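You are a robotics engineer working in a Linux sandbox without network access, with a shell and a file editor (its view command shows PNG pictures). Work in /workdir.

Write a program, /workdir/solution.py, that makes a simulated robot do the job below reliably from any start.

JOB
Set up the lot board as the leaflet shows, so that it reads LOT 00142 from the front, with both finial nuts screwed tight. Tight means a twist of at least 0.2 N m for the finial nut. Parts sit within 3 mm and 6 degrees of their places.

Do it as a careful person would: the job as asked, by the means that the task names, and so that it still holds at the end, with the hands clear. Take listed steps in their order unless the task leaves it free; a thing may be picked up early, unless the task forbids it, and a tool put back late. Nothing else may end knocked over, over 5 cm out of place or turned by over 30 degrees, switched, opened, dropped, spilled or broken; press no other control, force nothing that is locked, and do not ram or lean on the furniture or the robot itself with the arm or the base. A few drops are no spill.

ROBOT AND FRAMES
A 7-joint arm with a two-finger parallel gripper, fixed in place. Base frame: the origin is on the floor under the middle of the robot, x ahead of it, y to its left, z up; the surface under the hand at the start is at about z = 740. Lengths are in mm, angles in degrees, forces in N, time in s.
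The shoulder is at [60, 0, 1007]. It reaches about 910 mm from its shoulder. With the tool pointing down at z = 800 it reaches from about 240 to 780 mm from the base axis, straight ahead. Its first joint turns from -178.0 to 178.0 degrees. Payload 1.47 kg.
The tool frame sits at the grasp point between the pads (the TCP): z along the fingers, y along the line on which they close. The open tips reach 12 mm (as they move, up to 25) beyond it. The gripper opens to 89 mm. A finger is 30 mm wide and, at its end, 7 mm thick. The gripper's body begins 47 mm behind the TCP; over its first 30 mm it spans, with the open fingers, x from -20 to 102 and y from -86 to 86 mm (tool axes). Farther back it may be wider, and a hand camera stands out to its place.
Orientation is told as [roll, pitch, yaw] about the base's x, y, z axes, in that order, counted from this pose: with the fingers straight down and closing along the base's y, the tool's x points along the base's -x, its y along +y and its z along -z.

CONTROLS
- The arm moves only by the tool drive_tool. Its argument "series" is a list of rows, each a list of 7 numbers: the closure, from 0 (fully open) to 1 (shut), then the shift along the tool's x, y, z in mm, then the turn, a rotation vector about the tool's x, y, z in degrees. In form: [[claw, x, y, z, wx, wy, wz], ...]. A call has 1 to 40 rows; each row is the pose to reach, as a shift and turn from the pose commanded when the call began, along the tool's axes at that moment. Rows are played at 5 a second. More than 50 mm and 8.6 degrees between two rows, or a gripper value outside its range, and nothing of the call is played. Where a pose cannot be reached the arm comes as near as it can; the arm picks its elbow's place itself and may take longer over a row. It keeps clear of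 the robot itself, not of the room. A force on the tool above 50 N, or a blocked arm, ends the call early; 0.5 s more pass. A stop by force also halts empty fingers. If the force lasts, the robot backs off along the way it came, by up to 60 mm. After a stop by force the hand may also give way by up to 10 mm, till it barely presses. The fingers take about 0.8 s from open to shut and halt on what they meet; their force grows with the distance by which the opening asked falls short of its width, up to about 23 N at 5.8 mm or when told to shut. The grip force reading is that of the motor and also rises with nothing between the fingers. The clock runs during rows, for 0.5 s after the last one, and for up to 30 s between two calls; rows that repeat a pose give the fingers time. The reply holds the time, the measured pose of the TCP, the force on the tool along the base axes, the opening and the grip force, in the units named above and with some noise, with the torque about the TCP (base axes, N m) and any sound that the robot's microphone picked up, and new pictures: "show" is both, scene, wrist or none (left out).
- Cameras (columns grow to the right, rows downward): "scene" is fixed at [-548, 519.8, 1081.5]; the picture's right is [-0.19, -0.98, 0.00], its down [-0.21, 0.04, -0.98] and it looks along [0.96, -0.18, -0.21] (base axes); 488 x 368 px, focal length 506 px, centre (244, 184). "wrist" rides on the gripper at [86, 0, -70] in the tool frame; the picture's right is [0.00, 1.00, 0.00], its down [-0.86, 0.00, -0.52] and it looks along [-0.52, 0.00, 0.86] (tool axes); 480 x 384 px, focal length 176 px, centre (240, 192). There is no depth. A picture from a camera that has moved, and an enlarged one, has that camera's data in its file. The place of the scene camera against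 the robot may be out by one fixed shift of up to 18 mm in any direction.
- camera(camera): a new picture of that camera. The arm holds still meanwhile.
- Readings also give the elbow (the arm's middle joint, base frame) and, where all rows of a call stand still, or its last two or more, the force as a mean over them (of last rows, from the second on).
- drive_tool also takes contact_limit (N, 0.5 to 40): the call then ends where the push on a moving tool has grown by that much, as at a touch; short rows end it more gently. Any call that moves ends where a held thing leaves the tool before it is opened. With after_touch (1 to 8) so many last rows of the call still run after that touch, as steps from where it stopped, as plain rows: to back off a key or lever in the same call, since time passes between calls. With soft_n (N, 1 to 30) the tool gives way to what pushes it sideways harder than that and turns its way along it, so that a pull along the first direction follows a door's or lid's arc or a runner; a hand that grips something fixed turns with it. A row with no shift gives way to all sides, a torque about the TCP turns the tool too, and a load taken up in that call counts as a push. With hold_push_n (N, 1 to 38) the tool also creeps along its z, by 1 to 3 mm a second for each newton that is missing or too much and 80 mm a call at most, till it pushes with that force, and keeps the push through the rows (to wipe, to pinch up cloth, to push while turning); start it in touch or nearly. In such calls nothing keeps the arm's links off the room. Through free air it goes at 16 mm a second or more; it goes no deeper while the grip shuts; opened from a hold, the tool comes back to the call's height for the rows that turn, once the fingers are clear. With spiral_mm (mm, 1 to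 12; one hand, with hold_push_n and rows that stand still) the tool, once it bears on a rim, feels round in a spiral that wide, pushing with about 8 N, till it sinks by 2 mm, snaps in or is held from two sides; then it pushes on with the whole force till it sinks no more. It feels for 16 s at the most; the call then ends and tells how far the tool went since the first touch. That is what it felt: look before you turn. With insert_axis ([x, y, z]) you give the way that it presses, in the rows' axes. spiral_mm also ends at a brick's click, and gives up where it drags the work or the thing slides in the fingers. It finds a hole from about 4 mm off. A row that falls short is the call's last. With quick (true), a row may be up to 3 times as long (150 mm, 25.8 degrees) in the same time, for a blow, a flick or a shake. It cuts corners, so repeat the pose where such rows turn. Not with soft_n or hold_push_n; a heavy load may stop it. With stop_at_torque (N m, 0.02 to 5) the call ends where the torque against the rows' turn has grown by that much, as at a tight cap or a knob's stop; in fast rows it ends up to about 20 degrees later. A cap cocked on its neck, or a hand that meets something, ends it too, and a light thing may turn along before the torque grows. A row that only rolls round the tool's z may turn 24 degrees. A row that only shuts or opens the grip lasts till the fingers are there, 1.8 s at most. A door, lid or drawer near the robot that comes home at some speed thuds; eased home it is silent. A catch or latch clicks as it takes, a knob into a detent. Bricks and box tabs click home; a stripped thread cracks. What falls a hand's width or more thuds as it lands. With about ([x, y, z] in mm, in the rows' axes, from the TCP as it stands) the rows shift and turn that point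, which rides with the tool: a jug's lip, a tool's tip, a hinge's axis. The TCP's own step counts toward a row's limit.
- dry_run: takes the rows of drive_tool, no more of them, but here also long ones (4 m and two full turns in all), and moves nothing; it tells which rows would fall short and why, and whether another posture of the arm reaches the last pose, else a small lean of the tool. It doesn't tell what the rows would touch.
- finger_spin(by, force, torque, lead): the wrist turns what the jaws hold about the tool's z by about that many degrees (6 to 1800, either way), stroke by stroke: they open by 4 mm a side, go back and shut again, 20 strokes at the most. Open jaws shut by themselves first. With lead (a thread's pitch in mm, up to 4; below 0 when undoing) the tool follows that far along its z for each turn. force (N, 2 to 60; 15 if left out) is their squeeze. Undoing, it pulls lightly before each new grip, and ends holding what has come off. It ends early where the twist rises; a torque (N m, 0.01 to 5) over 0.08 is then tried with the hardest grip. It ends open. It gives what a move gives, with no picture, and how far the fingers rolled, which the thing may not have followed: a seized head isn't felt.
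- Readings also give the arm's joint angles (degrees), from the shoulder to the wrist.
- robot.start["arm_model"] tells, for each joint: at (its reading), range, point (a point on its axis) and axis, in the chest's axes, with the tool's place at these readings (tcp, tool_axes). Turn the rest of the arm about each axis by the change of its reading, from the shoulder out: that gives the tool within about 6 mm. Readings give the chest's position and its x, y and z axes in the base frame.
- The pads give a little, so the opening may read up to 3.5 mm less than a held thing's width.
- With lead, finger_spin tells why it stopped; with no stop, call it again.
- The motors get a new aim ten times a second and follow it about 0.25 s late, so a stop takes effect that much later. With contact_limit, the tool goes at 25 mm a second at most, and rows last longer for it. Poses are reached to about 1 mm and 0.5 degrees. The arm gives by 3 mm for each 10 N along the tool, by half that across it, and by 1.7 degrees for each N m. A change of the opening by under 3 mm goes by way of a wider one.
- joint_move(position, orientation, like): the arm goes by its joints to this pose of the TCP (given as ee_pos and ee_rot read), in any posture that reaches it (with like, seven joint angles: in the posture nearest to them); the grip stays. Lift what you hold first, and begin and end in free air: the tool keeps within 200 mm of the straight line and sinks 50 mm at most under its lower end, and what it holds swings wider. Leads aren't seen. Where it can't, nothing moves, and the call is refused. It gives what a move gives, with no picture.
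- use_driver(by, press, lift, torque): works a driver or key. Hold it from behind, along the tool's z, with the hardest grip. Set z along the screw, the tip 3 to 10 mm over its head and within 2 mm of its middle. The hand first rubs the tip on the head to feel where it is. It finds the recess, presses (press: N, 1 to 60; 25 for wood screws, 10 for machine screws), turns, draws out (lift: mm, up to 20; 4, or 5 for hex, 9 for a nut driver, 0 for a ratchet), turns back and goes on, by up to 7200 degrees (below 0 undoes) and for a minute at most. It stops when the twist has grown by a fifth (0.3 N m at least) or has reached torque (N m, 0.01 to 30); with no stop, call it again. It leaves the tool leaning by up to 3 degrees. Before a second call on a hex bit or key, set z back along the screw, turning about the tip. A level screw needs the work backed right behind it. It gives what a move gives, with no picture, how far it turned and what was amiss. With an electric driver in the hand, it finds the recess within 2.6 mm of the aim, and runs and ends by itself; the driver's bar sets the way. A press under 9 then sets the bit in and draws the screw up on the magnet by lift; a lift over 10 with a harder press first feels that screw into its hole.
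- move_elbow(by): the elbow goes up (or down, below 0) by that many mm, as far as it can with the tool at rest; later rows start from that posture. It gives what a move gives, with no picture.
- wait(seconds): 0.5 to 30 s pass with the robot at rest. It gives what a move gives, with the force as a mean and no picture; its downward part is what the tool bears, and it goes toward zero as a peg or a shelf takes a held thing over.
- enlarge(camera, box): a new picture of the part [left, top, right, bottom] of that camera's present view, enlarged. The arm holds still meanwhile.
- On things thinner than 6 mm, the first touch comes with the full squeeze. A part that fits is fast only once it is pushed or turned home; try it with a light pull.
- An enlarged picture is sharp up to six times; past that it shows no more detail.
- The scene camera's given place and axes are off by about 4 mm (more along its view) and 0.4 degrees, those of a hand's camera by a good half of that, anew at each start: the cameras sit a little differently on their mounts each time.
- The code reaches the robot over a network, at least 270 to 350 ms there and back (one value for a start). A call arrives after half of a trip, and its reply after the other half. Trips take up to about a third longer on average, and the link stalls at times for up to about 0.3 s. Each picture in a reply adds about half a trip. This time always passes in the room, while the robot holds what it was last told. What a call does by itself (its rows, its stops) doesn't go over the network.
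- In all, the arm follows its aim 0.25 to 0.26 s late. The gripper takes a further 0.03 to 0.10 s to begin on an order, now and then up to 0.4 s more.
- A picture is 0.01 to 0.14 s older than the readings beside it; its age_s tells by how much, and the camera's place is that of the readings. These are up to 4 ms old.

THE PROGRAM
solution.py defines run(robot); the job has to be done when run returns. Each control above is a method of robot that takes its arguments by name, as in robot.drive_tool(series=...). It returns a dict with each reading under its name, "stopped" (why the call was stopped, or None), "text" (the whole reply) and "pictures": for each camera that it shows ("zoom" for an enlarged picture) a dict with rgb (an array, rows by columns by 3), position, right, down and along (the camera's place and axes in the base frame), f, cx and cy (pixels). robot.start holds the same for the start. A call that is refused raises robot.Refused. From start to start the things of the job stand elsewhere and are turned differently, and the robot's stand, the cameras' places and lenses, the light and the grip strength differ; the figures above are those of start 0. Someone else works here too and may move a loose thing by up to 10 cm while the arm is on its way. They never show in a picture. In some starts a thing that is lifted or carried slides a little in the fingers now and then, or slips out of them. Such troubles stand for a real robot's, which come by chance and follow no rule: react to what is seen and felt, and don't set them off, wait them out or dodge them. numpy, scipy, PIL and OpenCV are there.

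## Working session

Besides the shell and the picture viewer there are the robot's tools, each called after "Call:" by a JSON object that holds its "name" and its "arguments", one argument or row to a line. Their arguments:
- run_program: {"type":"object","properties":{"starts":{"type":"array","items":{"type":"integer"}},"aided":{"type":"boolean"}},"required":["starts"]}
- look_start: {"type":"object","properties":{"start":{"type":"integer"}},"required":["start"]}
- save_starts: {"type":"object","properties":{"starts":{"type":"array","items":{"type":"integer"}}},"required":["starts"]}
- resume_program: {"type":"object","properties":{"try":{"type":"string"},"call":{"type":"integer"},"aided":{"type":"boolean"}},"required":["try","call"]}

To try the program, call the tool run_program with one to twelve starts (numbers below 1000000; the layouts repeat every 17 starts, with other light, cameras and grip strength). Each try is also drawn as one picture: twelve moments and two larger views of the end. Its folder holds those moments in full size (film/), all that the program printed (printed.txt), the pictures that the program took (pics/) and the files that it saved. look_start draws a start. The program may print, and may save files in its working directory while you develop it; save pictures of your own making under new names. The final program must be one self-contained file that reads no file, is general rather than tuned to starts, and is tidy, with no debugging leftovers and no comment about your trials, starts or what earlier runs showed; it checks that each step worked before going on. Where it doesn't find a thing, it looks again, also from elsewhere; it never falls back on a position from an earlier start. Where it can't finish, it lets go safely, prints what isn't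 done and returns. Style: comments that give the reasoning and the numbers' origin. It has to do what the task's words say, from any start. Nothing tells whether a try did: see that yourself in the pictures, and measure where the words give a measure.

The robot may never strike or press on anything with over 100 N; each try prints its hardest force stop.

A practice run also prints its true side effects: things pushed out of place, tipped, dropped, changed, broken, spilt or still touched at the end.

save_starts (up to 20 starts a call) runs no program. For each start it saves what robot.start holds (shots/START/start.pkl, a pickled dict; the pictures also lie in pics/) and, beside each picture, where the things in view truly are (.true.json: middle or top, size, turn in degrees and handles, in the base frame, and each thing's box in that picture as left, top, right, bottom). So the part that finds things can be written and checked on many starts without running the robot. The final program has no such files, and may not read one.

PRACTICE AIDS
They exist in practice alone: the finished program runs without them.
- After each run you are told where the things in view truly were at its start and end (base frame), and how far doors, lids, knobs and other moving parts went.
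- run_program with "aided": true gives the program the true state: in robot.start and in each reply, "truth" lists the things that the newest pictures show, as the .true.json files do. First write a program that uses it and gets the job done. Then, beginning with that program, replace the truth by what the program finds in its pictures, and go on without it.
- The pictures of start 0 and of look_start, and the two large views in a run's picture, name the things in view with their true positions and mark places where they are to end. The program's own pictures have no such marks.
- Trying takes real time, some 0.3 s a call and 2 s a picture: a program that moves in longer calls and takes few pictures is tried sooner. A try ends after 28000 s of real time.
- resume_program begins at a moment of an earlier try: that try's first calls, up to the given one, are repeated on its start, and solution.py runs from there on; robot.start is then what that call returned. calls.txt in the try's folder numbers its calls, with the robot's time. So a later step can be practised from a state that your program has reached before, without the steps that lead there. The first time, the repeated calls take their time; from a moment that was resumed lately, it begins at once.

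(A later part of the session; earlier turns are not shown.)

```bash
cd /workdir && sed -n 345,545p dev/p1_see.py
```

```text
# ---------------------------------------------------------------- exact places: edges
def find_edges(view, shape, T, reach):
    """For each outline point in view, the nearest clear edge within reach (mm) across it."""
    points, tangents = shape.outline(apply(inv(T), view.eye()))
    world = apply(T, points)
    pixels, depth = view.project(world)
    along = view.project(apply(T, points + tangents))[0] - pixels
    length = np.linalg.norm(along, axis=1)
    keep = view.shows(world, margin=4) & (length * depth / view.f > 0.25)    # not seen end on
    if not keep.any():
        return None
    points, pixels, scale = points[keep], pixels[keep], depth[keep] / view.f
    along = along[keep] / length[keep, None]
    across = along[:, ::-1] * [-1, 1]
    radius = np.clip(reach / scale, 2, 40)[:, None]
    steps = np.arange(-np.ceil(radius.max()) - 1.5, np.ceil(radius.max()) + 1.6, 0.5)
    line = pixels[:, None] + across[:, None] * steps[:, None]
    profile = np.mean([view.sample(line + k * along[:, None]) for k in (-1.5, 0, 1.5)], 0)
    # Shadows change only the brightness, so a change of colour counts for more.
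    slope = np.linalg.norm((profile[:, 2:] - profile[:, :-2]) * [1, 2, 2], axis=2)
    before, here, after = slope[:, :-2], slope[:, 1:-1], slope[:, 2:]
    steps = steps[2:-2]
    peak = (here >= before) & (here > after) & (here > 0.035) & (np.abs(steps) <= radius)
    score = peak * np.minimum(here, 0.25) * np.exp(-(steps / radius) ** 2)
    pick = np.arange(len(score)), score.argmax(1)
    bend = np.minimum(before[pick] - 2 * here[pick] + after[pick], -1e-6)
    offset = steps[pick[1]] + 0.25 * (before[pick] - after[pick]) / bend
    return dict(view=view, points=points, found=score[pick] > 0, across=across, scale=scale,
                target=pixels + across * offset[:, None])


ON_TABLE, UPRIGHT, ACROSS, SLIDING, LOOSE = (0, 1, 5), (0, 1), (1,), (2,), range(6)     # free parts of a nudge


def fit(views, shape, T, free=ON_TABLE, reaches=(5, 3, 2, 1), calibrate=False):
    """Moves the pose until the shape's edges lie on the pictures' edges.

    Returns the pose and its support: the share of the outline that has an edge right on
    it. As a long thing fits its own long edges anywhere, each free shift gets its own share
    and their geometric mean counts. With calibrate, the camera's error on its mount is solved for as well.
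    """
    optics, free = views[0].optics, list(free)
    for reach in reaches:
        matches = [m for m in (find_edges(view, shape, T, reach) for view in views) if m]
        if sum(m["found"].sum() for m in matches) < 8:
            return T, 0.0
        found = np.concatenate([m["found"] for m in matches])

        def unpack(x):
            step = np.zeros(6)
            step[free] = x[:len(free)]
            return T @ nudge(step), optics.mount + (x[len(free):] if calibrate else 0)

        def misses(moved, mount=None):
            return np.concatenate([((m["view"].project(apply(moved, m["points"]), mount)[0] - m["target"])
                                    * m["across"]).sum(1) * m["scale"] for m in matches])

        def costs(x):
            # Weak pulls keep what the pictures don't fix; the mount is good to
            # some 3 mm and 0.3 degrees.
            moved, mount = unpack(x)
            return np.r_[misses(moved, mount)[found], 0.05 * x, mount * [0.1, 0.1, 0.1, 1, 1, 1] * calibrate]

        T, optics.mount = unpack(least_squares(costs, np.zeros(len(free) + 6 * calibrate), loss="cauchy",
                                               f_scale=reach / 4, max_nfev=15).x)
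    left = misses(T)
    close = found & (np.abs(left) < np.maximum(0.6, 0.8 * np.concatenate([m["scale"] for m in matches])))
    weights = [(misses(T @ shift(*np.eye(3)[k])) - left) ** 2 + 1e-9 for k in free if k < 3]
    shares = [np.average(close, weights=w) for w in weights]
    return T, np.prod(shares) ** (1 / len(shares))


def fit_near(views, shape, T, free, reaches, xs=(0,), ys=(0,), zs=(0,)):
    """The best fit from several starts, since parallel edges can catch a single one."""
    return max((fit(views, shape, T @ shift(*start), free, reaches) for start in lattice(xs, ys, zs)),
               key=lambda result: result[1])


def hole_centre(view, T):
    """The point, within 5 mm of T, round which the colours change in rings; None if there is none.

    A chamfered hole shows several rims, 4 to 6 mm from its middle, and a fit of one circle
    would catch different ones on different sides.
    """
    ticks = np.arange(-12, 12.05, 0.1)
    points = apply(T, lattice(ticks, ticks, [0]))
    patch = view.colours(points).reshape(len(ticks), -1, 3).astype(np.float32)
    radius = np.hypot(*np.meshgrid(ticks, ticks))
    rings = [np.float32(abs(radius - r) < 0.15) for r in np.arange(3.8, 6.2, 0.3)]
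    means = [cv2.filter2D(patch, -1, ring / ring.sum()) for ring in rings]
    contrast = np.sqrt((np.diff(means, axis=0) ** 2).sum((0, 3))) * (radius < 5)
    return points[contrast.argmax()] if contrast.max() > 0.3 else None      # holes 0.5 up, wood 0.1


def stud_centre(view, T):
    """The middle of the brightest brass near T; None if that isn't a stud's top.

    The flat top has 27 square mm; where no light glances off it, the whole stud's 50 look alike.
    """
    disc = lattice(*[np.arange(-7, 7.1, 0.2)] * 2, [0])
    disc = disc[np.hypot(*disc.T[:2]) < 7]
    for _ in range(5):
        light, _, yellow = view.colours(apply(T, disc)).T
        brass = np.maximum(ramp(yellow, 0.18, 0.3), ramp(light - np.median(light), 0.5, 0.65))   # glare bleaches it
        if (brass > 0.5).sum() < 100:
            return None
        weights = brass * ramp(light - np.percentile(light[brass > 0.5], 80), -0.3, -0.15)
        T = T @ shift(*weights @ disc / weights.sum())
    return T[:3, 3] if 18 < weights.sum() * 0.2 ** 2 < 60 else None


# ---------------------------------------------------------------- rough places: colour
CELL = 3.0      # mm; a quarter of the narrowest band that a template tests


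class Plan:
    """A square of the table as seen from above."""

    def __init__(self, views, middle, half):
        self.views = views
        self.axis = np.arange(-half, half + 1, CELL)
        self.cells = lattice(middle[0] + self.axis, middle[1] + self.axis, [TABLE])
        self.taken = np.zeros(len(self.cells), bool)

    def maps(self, height, *materials):
        values = np.nan_to_num(likeness(self.views, self.cells + [0, 0, height], *materials))
        values[:, self.taken] = 0
        return values.reshape(len(materials), len(self.axis), -1).astype(np.float32)

    def take(self, T, x, y):
        """Leaves a rectangle that is already explained out of later searches."""
        low, high = box(x, y, 1e3)
        local = apply(inv(T), self.cells)
        self.taken |= ((local > low) & (local < high)).all(1)

    def match(self, terms, size, yaws, count=3):
        """The best few places as (score, pose).

        A term is (map, region, weight): the map's mean over the region, which is a
        test of a thing's own x and y.
        """
        ticks = np.arange(-np.ceil(size / CELL), np.ceil(size / CELL) + 1) * CELL
        cells = lattice(ticks, ticks, [0])
        best = np.full(terms[0][0].shape, -np.inf)
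        best_yaw = np.zeros_like(best)
        for yaw in yaws:
            x, y, _ = apply(pose(yaw=-yaw), cells).T
            score = 0
            for values, region, weight in terms:
                kernel = region(x, y).reshape(len(ticks), -1).astype(np.float32)
                score = score + weight * cv2.filter2D(values, -1, kernel / kernel.sum(),
                                                      borderType=cv2.BORDER_CONSTANT)
            best_yaw[score > best] = yaw
            best = np.maximum(best, score)
        best, found = best.ravel(), []
        for _ in range(count):
            k = best.argmax()
            found.append((best[k], pose(self.cells[k], best_yaw.flat[k])))
            best[np.linalg.norm(self.cells - self.cells[k], axis=1) < max(25, size / 5)] = -np.inf
        return found

    def match_slab(self, values, length, width, count=3):
        """An oblong of one material with none of it at its sides or ends.

        The bands start 9 mm out, as side faces show there when seen at a slant.
        """
        a, b = length / 2, width / 2
        terms = [(values, lambda x, y: (abs(x) < a) & (abs(y) < b), 1.0),
                 (values, lambda x, y: (abs(x) < a) & (abs(abs(y) - b - 15) < 6), -0.7),
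                 (values, lambda x, y: (abs(abs(x) - a - 12) < 9) & (abs(y) < b), -0.3)]
        return self.match(terms, np.hypot(a + 22, b + 22), np.arange(0, 180, 2.5), count)


ROUGH = (9, 6, 4, 3, 2)     # edge reaches from a template's place, which is good to some 8 mm
ABOUT_TURN = pose(yaw=180)
END_OVER_END = pose((0, 0, TILE_H), pitch=180)


def best_fit(views, shape, candidates, least_score, free=ON_TABLE):
    """Of the template matches, the one whose edges fit best; None if none does."""
    fits = [(*fit(views, shape, T, free, ROUGH), score) for score, T in candidates
            if score > least_score]
    fits = [(support + score, T) for T, support, score in fits if support > 0.3]
    return max(fits, key=lambda pair: pair[0])[1] if fits else None


def find_frame(plan, shape):
    """The frame's pose. Its front is the side that has the brass strips."""
    T = best_fit(plan.views, shape, plan.match_slab(plan.maps(10, "dark wood")[0], 330, 96), 0.45)
    if T is None:
        return None
    return max((fit(plan.views, shape, T @ turn, reaches=(3, 2))[0] for turn in (np.eye(4), ABOUT_TURN)),
               key=lambda T: front_brass(plan.views, T))


def front_brass(views, T):
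    tops = lattice(np.add.outer(slot_x(np.arange(6) - 0.5), [-4, 0, 4]).ravel(), [-7], [SLOT_MOUTH])
    return share(views, apply(T, tops), "brass")
```

```bash
cd /workdir && cat dev/p2_arm.py dev/p4_debug.py
```

```text
# ---------------------------------------------------------------- the arm
SHOULDER = np.array([60.0, 0.0])
FINGERS_DOWN = np.diag([-1.0, 1.0, -1.0, 1.0])
CAMERA_ON_HAND = np.array([86.0, 0.0, -70.0])
FULL_OPENING = 88.5


class Trouble(Exception):
    """A step has failed in a way that another try may mend."""


class GiveUp(Exception):
    """The job can't be finished."""


def hand(xyz, yaw, lean=0.0):
    """A tool pose with the fingers down; lean swings their tips towards the camera's side."""
    return pose(xyz, yaw) @ FINGERS_DOWN @ pose(pitch=lean)


def raised(T, by):
    return shift(z=by) @ T


def at_height(T, z):
    return raised(T, z - T[2, 3])


def polar(T):
    x, y = T[:2, 3] - SHOULDER
    return np.hypot(x, y), np.degrees(np.arctan2(y, x))


def from_polar(radius, bearing, z):
    return np.r_[SHOULDER + radius * pose(yaw=bearing)[:2, 0], z]


def wrist_roll(T):
    """Roughly the last joint's angle at a pose, with the elbow up. It ends at 175 degrees."""
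    return wrap(polar(T)[1] - yaw_of(T) - 180)


def stretch(T):
    """The wrist joint's distance from the shoulder, 649 mm at full stretch (from arm_model).

    That joint lies 247 mm behind the TCP and 76 mm off the tool's axis, on the shoulder's side.
    """
    top = apply(T, (0, 0, -247)) - (*SHOULDER, 1007)
    along = top @ T[:3, 2]
    return np.hypot(along, np.sqrt(top @ top - along ** 2) - 76)


def within_reach(T):
    """The pose with its fingers swung outwards as far as is needed to reach it."""
    about = pose(T[:3, 3], polar(T)[1])
    for _ in range(60):
        if stretch(T) < 630:
            break
        T = about @ pose(pitch=-0.5) @ inv(about) @ T
    return T


def hand_hull(opening):
    """Points on the hand in the tool frame: fingers, palm, camera, the box opposite it, wrist."""
    tip, half = tip_reach(opening), opening / 2
    both = np.array([-1, 1])
    return np.vstack([
        lattice([-15, 0, 15], np.outer(both, [half, half + 7]).ravel(), [tip, tip - 15]),
        lattice([-17, 0, 17], both * (half + 18), [tip - 30, tip - 50]),
        lattice([-20, 0, 20], np.linspace(-1, 1, 11) * (55 + 0.7 * half), [-47, -77]),
        lattice(np.linspace(20, 102, 8), np.linspace(-24, 24, 5), [-47, -75, -100]),
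        lattice([-62, -45], [-18, 0, 18], [-80, -120]),
        *[apply(pose(yaw=yaw), lattice([48], [0], [-90, -125, -160, -220, -285])) for yaw in range(0, 360, 30)]])


class Arm:
    """Moves to poses in the base frame, always reckoned from the measured pose."""

    def __init__(self, robot):
        self.robot, self.optics = robot, Optics()
        self.claw = 0.0
        self.load = None        # the Part in the fingers
        self.held_at = 0.0      # the opening at which it was gripped
        self.read(robot.start)

    def read(self, reply):
        self.reply = reply
        roll, pitch, yaw = reply["ee_rot"]
        self.T = pose(reply["ee_pos"], yaw, pitch, roll) @ FINGERS_DOWN
        self.opening = reply["gripper_width"]
        return reply

    def ask(self, control, **arguments):
        try:
            return self.read(control(**arguments))
        except self.robot.Refused as why:
            raise Trouble(f"the arm refused a move: {why}")

    def drive(self, poses, **options):
        """Plays the poses as rows; tells whether the call was stopped early."""
        rows = [[float(self.claw), *map(float, six_of(inv(self.T) @ T))] for T in poses]
        reply = self.ask(self.robot.drive_tool, series=rows, **options)
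        note('STOP', reply["stopped"], tell(self.T), self.opening, reply['time_s']) if reply["stopped"] and 'as much as was asked' not in reply["stopped"] else None
        # The pads give 3.5 mm at most, and a nut's ball is 4 mm thinner than its drum.
        if self.load and self.opening < max(2, self.held_at - 8):
            note('DROP', reply['time_s'], tell(self.T))
            part, self.load = self.load, None
            part.T, part.lost = self.T @ part.in_hand, True
            raise Trouble(f"the {part.name} slipped out of the fingers")
        return bool(reply["stopped"])

    def follow(self, poses, **options):
        """Plays a path of any length; tells whether it was stopped early."""
        poses = [within_reach(T) for T in poses]
        while poses:
            # A call takes 40 rows, and a rotation vector less than half a turn.
            count = 1
            while (count < min(len(poses), 40)
                   and np.linalg.norm(six_of(inv(self.T) @ poses[count])[3:]) < 160):
                count += 1
            if self.drive(poses[:count], **options):
                return True
            if gap(self.T, poses[count - 1]) > 15:
                note('SHORT', self.reply['text'], tell(poses[count - 1]), stretch(poses[count - 1]))
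                raise Trouble("the arm fell short of a pose")
            poses = poses[count:]
        return False

    def line(self, goal, step=30.0, **options):
        """A straight move in steps of so many mm; tells whether it was stopped early."""
        move = six_of(inv(self.T) @ goal)
        count = int(max(np.linalg.norm(move[:3]) / step, np.linalg.norm(move[3:]) / 6)) + 1
        return self.follow([self.T @ nudge(move * (k + 1) / count) for k in range(count)], **options)

    def free_line(self, goal, step=30.0):
        if self.line(goal, step):
            raise Trouble(f"a move was stopped: {self.reply['stopped']}")

    def ease(self, goal):
        """Slowly up to a touch, giving way sideways, so that chamfers can lead a part in."""
        self.line(goal, 2, contact_limit=8, soft_n=2)

    def settle(self, goal, point=(0, 0, 0), within=0.5):
        """Corrects the joints' play until a point in the tool frame is where it should be."""
        for _ in range(4):
            if (np.linalg.norm((apply(self.T, point) - apply(goal, point))[..., :2], axis=-1).max() < within
                    and gap(self.T, goal) < 1.5):
                break
            self.free_line(goal)

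    def swing_path(self, goal, inset=0.0):
        """An arc round the shoulder, eased at both ends, that keeps the wrist within its range.

        inset draws the middle of the arc towards the shoulder.
        """
        def parts(T):
            return np.array([*polar(T), T[2, 3], wrist_roll(T)])

        def tilt(T):
            return six_of(inv(hand(T[:3, 3], yaw_of(T))) @ T)

        start, end = parts(self.T), parts(goal)
        joint = self.reply["joint angles"][6]
        start[3] = joint + wrap(start[3] - joint)
        change, tilting = end - start, tilt(goal) - tilt(self.T)
        length = np.linalg.norm([abs(change[0]) + 3 * inset, change[2],
                                 np.radians(change[1]) * max(start[0], end[0])])
        turn = np.linalg.norm([change[1] - change[3], *tilting[3:]])
        count = int(1.57 * max(length / 42, turn / 7)) + 1        # easing peaks at pi/2 of the mean
        poses = []
        for t in (1 - np.cos(np.pi * np.arange(1, count + 1) / count)) / 2:
            radius, bearing, z, roll = start + t * change
            poses.append(hand(from_polar(radius - inset * np.sin(np.pi * t), bearing, z),
                              bearing - roll - 180) @ nudge(tilt(self.T) + t * tilting))
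        return poses

    def open_to(self, opening):
        claw = np.clip(1 - opening / FULL_OPENING, 0, 1)
        if claw != self.claw:
            self.claw = claw
            self.drive([self.T] * 4)

    def pixels(self, T, points):
        """Where points would fall in the whole wrist picture from a tool pose, and their depth."""
        local = apply(inv(T @ self.mounting), points)
        depth = np.maximum(local[:, 2:], 30)
        return self.lens[1:] + self.lens[0] * local[:, :2] / depth, depth

    def would_show(self, T, points):
        """The share of the points that the camera would see from a tool pose."""
        inside = (np.abs(self.pixels(T, points)[0] / self.lens[1:] - 1) < 0.92).all(1)
        return np.mean(inside & ~hidden(apply(inv(T), points), hand_boxes(self.opening), CAMERA_ON_HAND))

    def look(self, points=None, margin=15.0):
        """A wrist picture, enlarged to the given points plus a margin in mm."""
        if points is None:
            return self.picture((100, 0, 380, 224))         # all that lies above the fingertips
        pixels, depth = self.pixels(self.T, points)
        pad = self.lens[0] * margin / depth
        size = 2 * self.lens[1:]
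        low, high = np.clip((pixels - pad).min(0), 0, size), np.clip((pixels + pad).max(0), 0, size)
        half = size / 2 * np.clip(((high - low) / size).max(), 1 / 6, 1)    # sharp up to six times
        middle = np.clip((low + high) / 2, half, size - half)
        return self.picture((*(middle - half), *(middle + half)))

    def picture(self, area):
        reply = self.robot.enlarge(camera="wrist", box=[int(round(v)) for v in area])
        picture = reply["pictures"]["zoom"]
        view = View(picture, self.T, self.opening, self.optics)
        note_view(self, reply)
        if self.load:
            view.screens.append((self.T @ self.load.in_hand, [self.load.bounds]))
        return view

    def learn_camera(self):
        picture = self.robot.start["pictures"]["wrist"]
        self.mounting = inv(self.T) @ View(picture, self.T, self.opening, self.optics).given
        self.lens = np.array([picture["f"], picture["cx"], picture["cy"]])



import re, pickle
DUMP = []

LOG = []


def note(*a):
    LOG.append(' '.join(str(np.round(np.asarray(x, float), 2).tolist() if isinstance(x, (np.ndarray, float, np.floating)) else x) for x in a))


def tell(T):
    return np.r_[T[:3, 3], yaw_of(T)]



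def true_off(arm, T, part):
    if not arm.truth:
        return None
    h = {TILE: 36, BAR: 14, NUT: 17}[part.shape]
    t = min((t for t in arm.truth if part.name.split()[0] in t['name'] and 'holder' not in t['name']), key=lambda t: np.linalg.norm(apply(inv(T), t['centre']) - [0, 0, h]), default=None)
    return None if t is None else np.r_[apply(inv(T), t['centre']) - [0, 0, h], wrap(t['yaw'] - yaw_of(T))]


def note_view(self, reply):
    self.truth = reply.get('truth')
    DUMP.append(dict(tool=self.T, opening=self.opening, mount=self.optics.mount.copy(), tint=self.optics.tint, truth=self.truth, in_hand=self.load.in_hand if self.load else None, load=self.load.name if self.load else None))


def logged(f):
    def g(robot):
        try:
            f(robot)
        finally:
            pickle.dump(DUMP, open('dump.pkl', 'wb'))
            open('log.txt', 'w').write('\n'.join(LOG))
    return g


run = logged(run)
```

```bash
cd /workdir && sed -n 1,400p dev/p3_job.py
```

```text
# ---------------------------------------------------------------- the job
ABOVE = TABLE + 210       # TCP height at which the fingertips clear the finished board by 25 mm
PITCH, THREAD = 1.25, 7.3   # the M8 stud's pitch, and how far the nut screws down it
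TWIST = 0.3               # N m; half as much again as the job asks
NUT_GRIP = 27.5           # TCP over the nut's underside
SIGHT_RANGE = 275.0       # camera over what it measures: 0.26 mm a pixel, with the hand clear of all
INKED = 0.35              # log brightness by which a digit's strokes are darker than its tile, at least
LOOK_LEAN = 18.0          # puts what is right under the camera well above the fingers in its picture


class Part:
    """A loose part: how it looks, how it is gripped, and where it is."""

    def __init__(self, name, material, shape, thickness, grips, T):
        self.name, self.material, self.shape = name, material, shape
        self.bounds = np.array([shape.hull.min(0) - 1, shape.hull.max(0) + 1])
        self.thickness = thickness
        self.grips = grips          # possible tool poses in the part's own frame, while it stands
        self.T = T
        self.in_hand = None         # its pose in the tool frame, once it has been gripped
        self.lost = False           # it is no longer known to stand at T
        self.look_error = 0.0       # how much too high it shows in the present grip


def pinch(height, yaw, lean, thickness, x=0.0):
    """A grip whose fingertips, 30 mm wide, have their lowest corner at this height."""
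    return (pose(yaw=yaw) @ hand((x, 0, height + 15 * abs(np.sin(np.radians(lean)))), 0, lean)
            @ shift(z=-tip_reach(thickness)))


def tile_part(digit, T):
    # The deepest grip ends 10 mm over the holder's rails and is the firmest; the others keep
    # the hand higher where it must. Leaning along the tile gains reach; leaning the other
    # way, 7 mm off the middle, gains 16 mm of room from a wall.
    grips = [pinch(TILE_H - depth, yaw, lean, TILE_T, off - depth / 2 * np.sin(np.radians(lean)))
             for depth in (44, 32, 20) for lean, off in ((0, 0), (12, 0), (20, 0), (-5, -7)) for yaw in (0, 180)]
    return Part(f"tile {digit}", digit, TILE, TILE_T, grips, T)


def bar_part(T):
    # Upright over its middle the pads cover 26 of its 28 mm; leaning keeps the hand off other things.
    grips = [pinch(2, yaw, lean, BAR_T) for lean in (0, 15, -15) for yaw in (0, 180)]
    return Part("header bar", "dark wood", BAR, BAR_T, grips, T)


def nut_part(T):
    # The pads take the drum, with their lowest corner 3 mm over its underside. Leaning
    # keeps the hand off the frame where a nut stands close to it.
    grips = [pinch(3, yaw, lean, NUT_D) for lean in (0, -15) for yaw in range(0, 360, 15)]
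    return Part("finial nut", "brass", NUT, NUT_D, grips, T)


def missing(part):
    part.lost = True
    return part


# For a part that has fallen over: the widths by which it can be held along its axes, and the
# ways to set it down with what each costs: standing, lying face up, lying face down, and at
# worst on another edge. A nut rights itself from up to 40 degrees, so it may be let go on
# the rim of its drum.
WIDTHS = {TILE: {0: TILE_W, 1: TILE_T, 2: TILE_H}, NUT: {0: NUT_D}}
RESTS = {TILE: [(0, np.eye(4)), (100, pose((0, -36, 3), roll=-90)), (130, pose((0, 36, 3), roll=90)),
                (160, pose((-36, 0, 20), pitch=90)), (160, pose((36, 0, 20), pitch=-90)), (250, END_OVER_END)],
         NUT: [(0, np.eye(4)), (10, pose((0, 0, 4.5), roll=-20)), (100, pose((0, -17, 13), roll=-90))]}


def fingertips(T, opening):
    """The outer corners of the fingertips, allowing for 5 mm of travel."""
    return apply(T, lattice([-15, 15], np.array([-1, 1]) * (opening / 2 + 12), [tip_reach(opening)]))


def over_table(T, opening):
    """Whether the hand leans no further than the arm can follow, and its body clears the table."""
    body = hand_hull(opening)
    return T[2, 2] < -0.47 and apply(T, body[body[:, 2] < 0])[:, 2].min() > TABLE + 6


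def side_grips(shape, T):
    """Grips on a part that lies anyhow, as (tool pose, width, square mm under each pad)."""
    core = apply(T, CORES[shape])
    centre = core.mean(0)
    lows = np.unique(np.maximum(TABLE + 1.2, [centre[2] - 12, core[:, 2].max() - 16]))   # fingertip heights
    for axis, width in WIDTHS[shape].items():
        if abs(T[2, axis]) > 0.4:
            continue
        for y in (T[:3, axis], -T[:3, axis]):
            square = pose(centre, np.degrees(np.arctan2(-y[0], y[1])), roll=np.degrees(np.arcsin(y[2])))
            for along, lean, low in lattice(np.arange(-18, 19, 6), np.arange(-60, 61, 15), lows):
                grip = square @ hand((along, 0, 0), 0, lean) @ shift(z=-tip_reach(width))
                sink = fingertips(grip, width)[:, 2].min() - low
                grip = shift(*-sink * square[:3, 2] / square[2, 2]) @ grip
                x, _, z = apply(inv(grip), core).T
                area = np.sum((abs(x) < 15) & (z < tip_reach(width))) / width
                if area > 15 and over_table(grip, width + 16):
                    yield grip, width, area


def rolling(side, yaw, width, height):
    """Tool poses that roll the bar over a lower edge: gripping, letting go, and drawing away.

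    On its wider face it topples at 52 degrees. At 55, the lower finger still fits
    between it and the table, if it holds only the top 10 mm.
    """
    grip, edge = pinch(height - 10, yaw, 0, width), shift(y=-side * width / 2)
    tipped = edge @ pose(roll=55 * side) @ inv(edge) @ grip
    return grip, tipped, shift(0, -45 * side, 6) @ tipped


def same_place(A, B):
    """Within what the job allows: 3 mm and 6 degrees."""
    return gap(A, B) < 3 and np.linalg.norm(six_of(inv(A) @ B)[3:]) < 6


def between(left, right):
    """The pose on the table midway between two points, with x from the first to the second."""
    return pose((*(left + right)[:2] / 2, TABLE), np.degrees(np.arctan2(*(right - left)[1::-1])))


class Job:
    def __init__(self, robot):
        self.robot, self.arm = robot, Arm(robot)
        self.arm.learn_camera()
        self.frame = self.leaflet = self.bar = self.table_edge = None
        self.nuts, self.holders, self.walls = [], [], []
        self.tile = self.nut = None     # the ones being set
        self.filled, self.bar_on = set(), False
        self.holders_lost = False
        self.blocked = []               # hand poses at which something was in the way

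    # ------------------------------------------------------------ keeping clear
    def obstacles(self, skip=()):
        """Poses and boxes. skip holds parts, "frame" or "holders"."""
        things = [(shift(*SHOULDER, TABLE), box(70, 70, (0, 330)))]       # the robot's own column
        things += [(T, box(2000, (0, 500), 2000)) for T in self.walls]
        if self.frame is not None and "frame" not in skip:
            things += [(self.frame, part) for part in (
                box(165, 48, (0, 14)), box(156, 19, (0, 26)), box(156, 11, (0, POST_TOP + BAR_H * self.bar_on)))]
            things += [(self.frame, box((x - 13, x + 13), 13, (0, STUD_TOP + 21 * self.bar_on)))
                       for x in (-STUD_X, STUD_X)]
        for T, places, tiles in self.holders * ("holders" not in skip):
            things.append((T, box(holder_length(places) / 2, 25, (0, HOLDER_TOP))))
            things += [(T, tile_box(x, HOLDER_FLOOR)) for _, x in tiles]
        things += [(part.T, part.bounds) for part in [self.bar, *self.nuts]
                   if part and not part.lost and part not in skip and part is not self.arm.load]
        if self.leaflet is not None:
            things.append((self.leaflet @ pose(roll=-SHEET_LEAN), box(SHEET_W / 2, (0, 90), (0, SHEET_H))))
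        return things

    def clearance(self, points, skip=()):
        least = 100.0
        for T, (low, high) in self.obstacles(skip):
            local = apply(inv(T), points)
            least = min(least, np.linalg.norm(local - np.clip(local, low, high), axis=1).min())
        return least

    def strain(self, T, opening, skip=(), wanted=30):
        """How bad a hand pose is: near to other things, or near to an end of the arm's range."""
        room = self.clearance(apply(T, hand_hull(opening)), skip)
        roll, far = abs(wrist_roll(T)), stretch(at_height(T, max(T[2, 3], ABOVE - 40)))
        return (max(0, wanted - room) ** 2 / 3 + max(0, roll - 140) ** 2 / 6 + roll / 90
                + max(0, far - 612, 270 - stretch(T)) ** 2 / 10)

    def safe_height(self, T):
        """The TCP height at which hand and load, even if it slides, clear all on the table."""
        load = self.arm.load
        if not load:
            return ABOVE
        lowest = apply(T @ load.in_hand, corners(load.bounds))[:, 2].min()
        return max(ABOVE, T[2, 3] - lowest + TABLE + STUD_TOP + 21 * self.bar_on + 35)

    def travel(self, goal):
        """Up, round, and to the goal or the safe height over it, whichever is higher."""
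        arm = self.arm
        # Joints 1 and 3 creep against each other from move to move, till one is at its end.
        first, _, third = arm.reply["joint angles"][:3]
        if abs(first) > 170 or (not arm.load and max(abs(first - polar(arm.T)[1]), abs(third)) > 70):
            note('stand up', arm.reply["joint angles"], stretch(arm.T))
            self.stand_up(476, 1080)        # there they are in line, and turn back with the hand at rest
        if arm.T[2, 3] < self.safe_height(arm.T) - 5:
            arm.free_line(at_height(arm.T, self.safe_height(arm.T)))
        goal = at_height(goal, max(goal[2, 3], self.safe_height(goal)))
        hull = hand_hull(arm.opening)
        if arm.load:
            hull = np.vstack([hull, apply(arm.load.in_hand, np.linspace(*arm.load.bounds, 20)),
                              apply(arm.load.in_hand, corners(arm.load.bounds))])
        paths = [arm.swing_path(goal, inset) for inset in (0, 50, 100, 150)]
        rooms = [np.array([self.clearance(apply(T, hull), ["frame"]) for T in path]) for path in paths]
        best = np.argmin([np.mean(np.maximum(0, 40 - room) ** 2) + k for k, room in enumerate(rooms)])
        if rooms[best].min() <= 0:
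            raise Trouble("there is no clear way for the hand")
        if arm.follow(paths[best]):
            raise Trouble(f"a move was stopped: {arm.reply['stopped']}")

    def look_down(self, spots, points=None, yaw=None, height=303.0, lean=LOOK_LEAN):
        """Brings the camera over one of the spots, in the easiest pose that shows the points."""
        arm, points = self.arm, spots if points is None else points

        def cost(T):
            turn = wrist_roll(T) - wrist_roll(arm.T) if yaw is None else 6 * wrap(yaw_of(T) - yaw)
            return (self.strain(T, arm.opening, ["frame"], 55) + 40 * (1 - arm.would_show(T, points))
                    + abs(turn) / 30)

        self.travel(min((hand((*spot[:2], TABLE + height), (yaw or 0) + turn, lean) @ shift(*-CAMERA_ON_HAND)
                         for spot in spots for turn in range(0, 360, 15)), key=cost))

    # ------------------------------------------------------------ finding things
    def survey_view(self, bearing, radius=300.0, z=1170.0):
        """A picture outwards over the table. At this radius the hand stays near the robot."""
        options = [hand(from_polar(r, bearing, z), bearing + 180, 26) for r in radius - np.arange(0, 100, 20)]
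        self.travel(min(options, key=lambda T: self.strain(T, FULL_OPENING, wanted=40) - polar(T)[0] / 20))
        return self.arm.look()

    def stand_up(self, radius, z):
        """Goes up to this radius and height, and into the elbow-up posture that wrist_roll assumes."""
        arm = self.arm
        bearing = polar(arm.T)[1]
        if self.frame is not None:      # keep off the walls
            bearing = np.clip(bearing, *polar(self.frame)[1] + np.array([-15, 15]))
        place = from_polar(radius, bearing, z)
        try:
            arm.free_line(at_height(arm.T, z))
        except Trouble:         # with joint 1 at its end, the way across is the only one
            if arm.T[2, 3] < self.safe_height(arm.T) - 20:
                raise
        arm.free_line(shift(*(place - arm.T[:3, 3])) @ arm.T)
        posture = np.array([bearing, (radius - 476) / 6, 0, 105, 0, 90, 0])

        def take(like):
            return arm.ask(self.robot.joint_move, position=place.tolist(), like=like.tolist(),
                           orientation=[0, 0, wrap(bearing + 180)])
        try:
            take(posture)
        except Trouble:         # too far for one move
            take((posture + arm.reply["joint angles"]) / 2)
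            take(posture)

    def sweep(self):
        """Looks round until the frame shows; returns the views by their bearing."""
        optics, first = self.arm.optics, polar(self.arm.T)[1]
        views, bearing = {}, first
        for _ in range(8):
            view = views[bearing] = self.survey_view(bearing)
            optics.tint = table_tint(np.vstack([v.colour[::4, ::4].reshape(-1, 3) for v in views.values()]))
            self.frame = find_frame(Plan([view], from_polar(450, bearing, 0), 400), frame_shape())
            if self.frame is not None:
                return views
            # Go on at the side that shows more dark wood, but in the end try both.
            ends = min(views), max(views)
            wood = [share([views[end]], lattice([0], [0], [0]) + [
                from_polar(r, end + side * a, TABLE) for r in range(280, 700, 10) for a in range(0, 40)],
                "dark wood") for end, side in zip(ends, (-1, 1))]
            right = (wood[0] > wood[1] and ends[0] > first - 80) or ends[1] > first + 80
            bearing = ends[0] - 30 if right else ends[1] + 30
        raise GiveUp("the lot board frame isn't to be seen")

    def survey(self):
        """Finds all the things. Where one is missing, looks further round and from elsewhere."""
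        self.stand_up(300, 1170)
        seen = self.sweep()
        middle = polar(self.frame)[1]
        views = [view for bearing, view in seen.items() if abs(bearing - middle) < 65]
        ring = apply(self.frame, lattice(np.arange(-200, 201, 5), [-90, -70, 70, 90], [0]))
        colours = np.vstack([view.sample(view.project(ring[view.shows(ring)])[0][None])[0]
                             for view in views if view.shows(ring).any()])
        self.arm.optics.tint = table_tint(colours)
        for offsets, radius, z in (((-35, 0, 35), 300, 1170), ((-55, -18, 18, 55), 340, 1200)):
            wanted = [middle + d for d in offsets
                      if radius != 300 or min(abs(middle + d - b) for b in seen) > 10]
            views += [self.survey_view(b, radius, z)
                      for b in sorted(wanted, reverse=polar(self.arm.T)[1] > middle)]
            plan = Plan(views, from_polar(400, middle, 0), 560)
            frame = find_frame(Plan(views, self.frame[:2, 3], 280), frame_shape())   # one view may show only part
            self.frame = self.frame if frame is None else frame
            plan.take(self.frame, 165, 48)
            self.leaflet = find_leaflet(plan)
            if self.leaflet is not None:
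                plan.take(self.leaflet, SHEET_W / 2 + 5, (5, 200))
                for view in views:
                    view.screens.append((self.leaflet @ pose(roll=-SHEET_LEAN) @ shift(z=-5),
                                         [box(SHEET_W / 2 + 12, (0, 1), (0, SHEET_H + 20))]))
            bar, nuts, self.holders = find_bar(plan), find_nuts(plan), find_holders(plan)
            self.bar = missing(bar_part(self.frame)) if bar is None else bar_part(bar)
            self.nuts = [nut_part(T) for T in nuts] + [missing(nut_part(self.frame)) for _ in range(2 - len(nuts))]
            ends = [apply(T, lattice([-1, 1], [0], [0]) * holder_length(n) / 2) for T, n, _ in self.holders]
            self.table_edge = find_table_edge(plan)
            self.walls = find_walls(plan, self.table_edge,
                                    np.vstack([apply(self.frame, corners(box(165, 48, 0))), *ends]))
            if bar is not None and len(nuts) == len(self.holders) == 2 and self.leaflet is not None:
                break
        note('survey', len(views), 'frame', tell(self.frame), 'bar', tell(self.bar.T), 'nuts', *[tell(T) for T in nuts], 'leaflet', tell(self.leaflet))
        note('walls', *[(round(yaw_of(w), 1), round(-inv(w)[1, 3])) for w in self.walls])
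        note('holders', *[(tell(T).round().tolist(), p, [(d, int(x)) for d, x in tiles]) for T, p, tiles in self.holders])
        if len(self.holders) < 2:
            raise Trouble("a tile holder isn't to be seen")

    def plan_round(self, T, turn):
        """Fresh pictures of the place round a thing, from a side that changes with each turn."""
        bearing = polar(T)[1]
        offsets, radius, z = (((-12, 12), 320, 1170), ((-30, 0, 30), 340, 1200), ((-45, -15, 15, 45), 290, 1130))[turn]
        plan = Plan([self.survey_view(bearing + d, radius, z) for d in offsets], T[:2, 3], 330 + 100 * turn)
        if self.leaflet is not None:
            plan.take(self.leaflet, SHEET_W / 2 + 5, (5, 400))
        return plan

    def search(self, name, T, finder):
        """Looks for a thing that isn't where it was, up to three times."""
        for turn in range(3):
            found = finder(self.plan_round(T, turn))
            if found is not None:
                note('found again', name)
                return found
        raise GiveUp(f"the {name} isn't to be seen")

    def board(self):
        return frame_shape(self.filled, self.bar_on)

    def calibrate(self):
        """Sees the frame from both ends, two heights and two leans, which gives the camera's error too."""
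        optics, views = self.arm.optics, []
        for turn, x, height, lean in ((0, -70, 290, 0), (0, 70, 390, 32), (180, 70, 390, 0), (180, -70, 310, 32)):
            self.look_down(apply(self.frame, [(x, 0, 0)]), None, yaw_of(self.frame) + turn, height, lean)
            views.append(self.arm.look(apply(self.frame, corners(box(165, 48, (0, 70)))), 15))
            views.append(self.arm.look(apply(self.frame, corners(box((x - 35, x + 35), 45, (20, 72)))), 10))
        fits = []
        for start in lattice([-3, 3], np.arange(-10.5, 11, 3), [0]):     # its long edges lie 3 mm apart
            optics.mount = np.zeros(6)
            fits.append((*fit(views, self.board(), self.frame @ shift(*start), reaches=(8, 5, 4, 3, 2, 1.5, 1),
                              calibrate=True), optics.mount))
        T, support, optics.mount = max(fits, key=lambda result: result[1])
        note('calibrate', 0, tell(T), support, optics.mount, front_brass(views, T), sum(f[1] > support - 0.03 for f in fits))
        # The right fit has a support of 0.7 or more, and brass where the strips are. The task
        # puts the camera's error at a few mm and tenths of a degree.
        if support < 0.6 or front_brass(views, T) < 0.25 or np.abs(optics.mount[3:]).max() > 0.9:
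            optics.mount = np.zeros(6)
            self.find_frame_again()
            raise Trouble("the frame wasn't where it had been seen")
        self.frame = T

    def find_frame_again(self):
        T = self.search("frame", self.frame, lambda plan: find_frame(plan, self.board()))
        # Tiles and bar hide the brass that tells its front, which then is the side that it was.
        turned = self.filled and abs(wrap(yaw_of(T) - yaw_of(self.frame))) > 90
        self.frame = T @ ABOUT_TURN if turned else T

    def check_frame(self, area, slack=0.0):
        """Measures the frame from where the hand is; tells whether it is still about there.

        A pose that is known better than this look can tell is kept, up to a slack in mm.
        """
        views = [self.arm.look(apply(self.frame, corners(part)), 8) for part in (box(165, 48, (0, 90)), area)]
        T, support = fit(views, self.board(), self.frame, reaches=(3, 2, 1.5, 1))
        if support < 0.65:
            T, support = fit_near(views, self.board(), self.frame, ON_TABLE, (6, 4, 2, 1.5, 1), (-6, 0, 6), (-6, 0, 6))
        note('  frame', tell(T), support, six_of(inv(self.frame) @ T)[[0, 1, 5]])
        if support > 0.5 and gap(T, self.frame) + 2.5 * abs(wrap(yaw_of(T) - yaw_of(self.frame))) > slack:
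            self.frame = T
        return support > 0.5

    def sight(self, centre_of, T, yaw):
        """A stud's or a hole's place, seen from straight above, where its height does no harm.

        Things that must meet are seen from the same distance and with the hand turned as it will be
        for gripping or placing, so the camera's errors cancel. None if the thing doesn't show.
        """
        self.look_down([T[:3, 3]], None, yaw, T[2, 3] - TABLE + SIGHT_RANGE)
        found = centre_of(self.arm.look([T[:3, 3]], 15), T)
        note('  sight', centre_of.__name__, None if found is None else apply(inv(T), found)[:2])
        return found

    def sight_stud(self, x, yaw):
        for _ in range(2):
            stud = self.sight(stud_centre, self.frame @ shift(x, 0, STUD_TOP), yaw)
            if stud is not None:
                return stud
            if not self.check_frame(box((x - 50, x + 50), 50, (0, POST_TOP))):
                self.find_frame_again()
        raise Trouble("a stud can't be made out")

    # ------------------------------------------------------------ picking and placing
    def was_blocked(self, goal):
        misses = [six_of(inv(T) @ goal) for T in self.blocked]
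        return any(np.linalg.norm(miss[:3]) < 15 and np.linalg.norm(miss[3:]) < 35 for miss in misses)

    def choose_grip(self, part, place=None):
        opening, height = part.thickness + 16, part.T[2, 3] - TABLE
        grips, skip = part.grips, [part]
        if part.shape is TILE and height > SLOT_FLOOR - 3:
            skip.append("frame")
            grips = [grip for grip in grips if fingertips(grip, TILE_T)[:, 2].min() + height > SLOT_MOUTH]
        elif part.shape is TILE and height > 3:
            skip.append("holders")

        def cost(grip):
            total = self.strain(part.T @ grip, opening, skip) + 100 * self.was_blocked(part.T @ grip)
            if place is not None:
                total += self.strain(place @ grip, opening, [part, "frame"])
            # Upright, deep and in the middle, if it can be.
            return total + 60 * (1 + grip[2, 2]) + 2 * grip[2, 3] + 3 * np.hypot(*grip[:2, 3])
```

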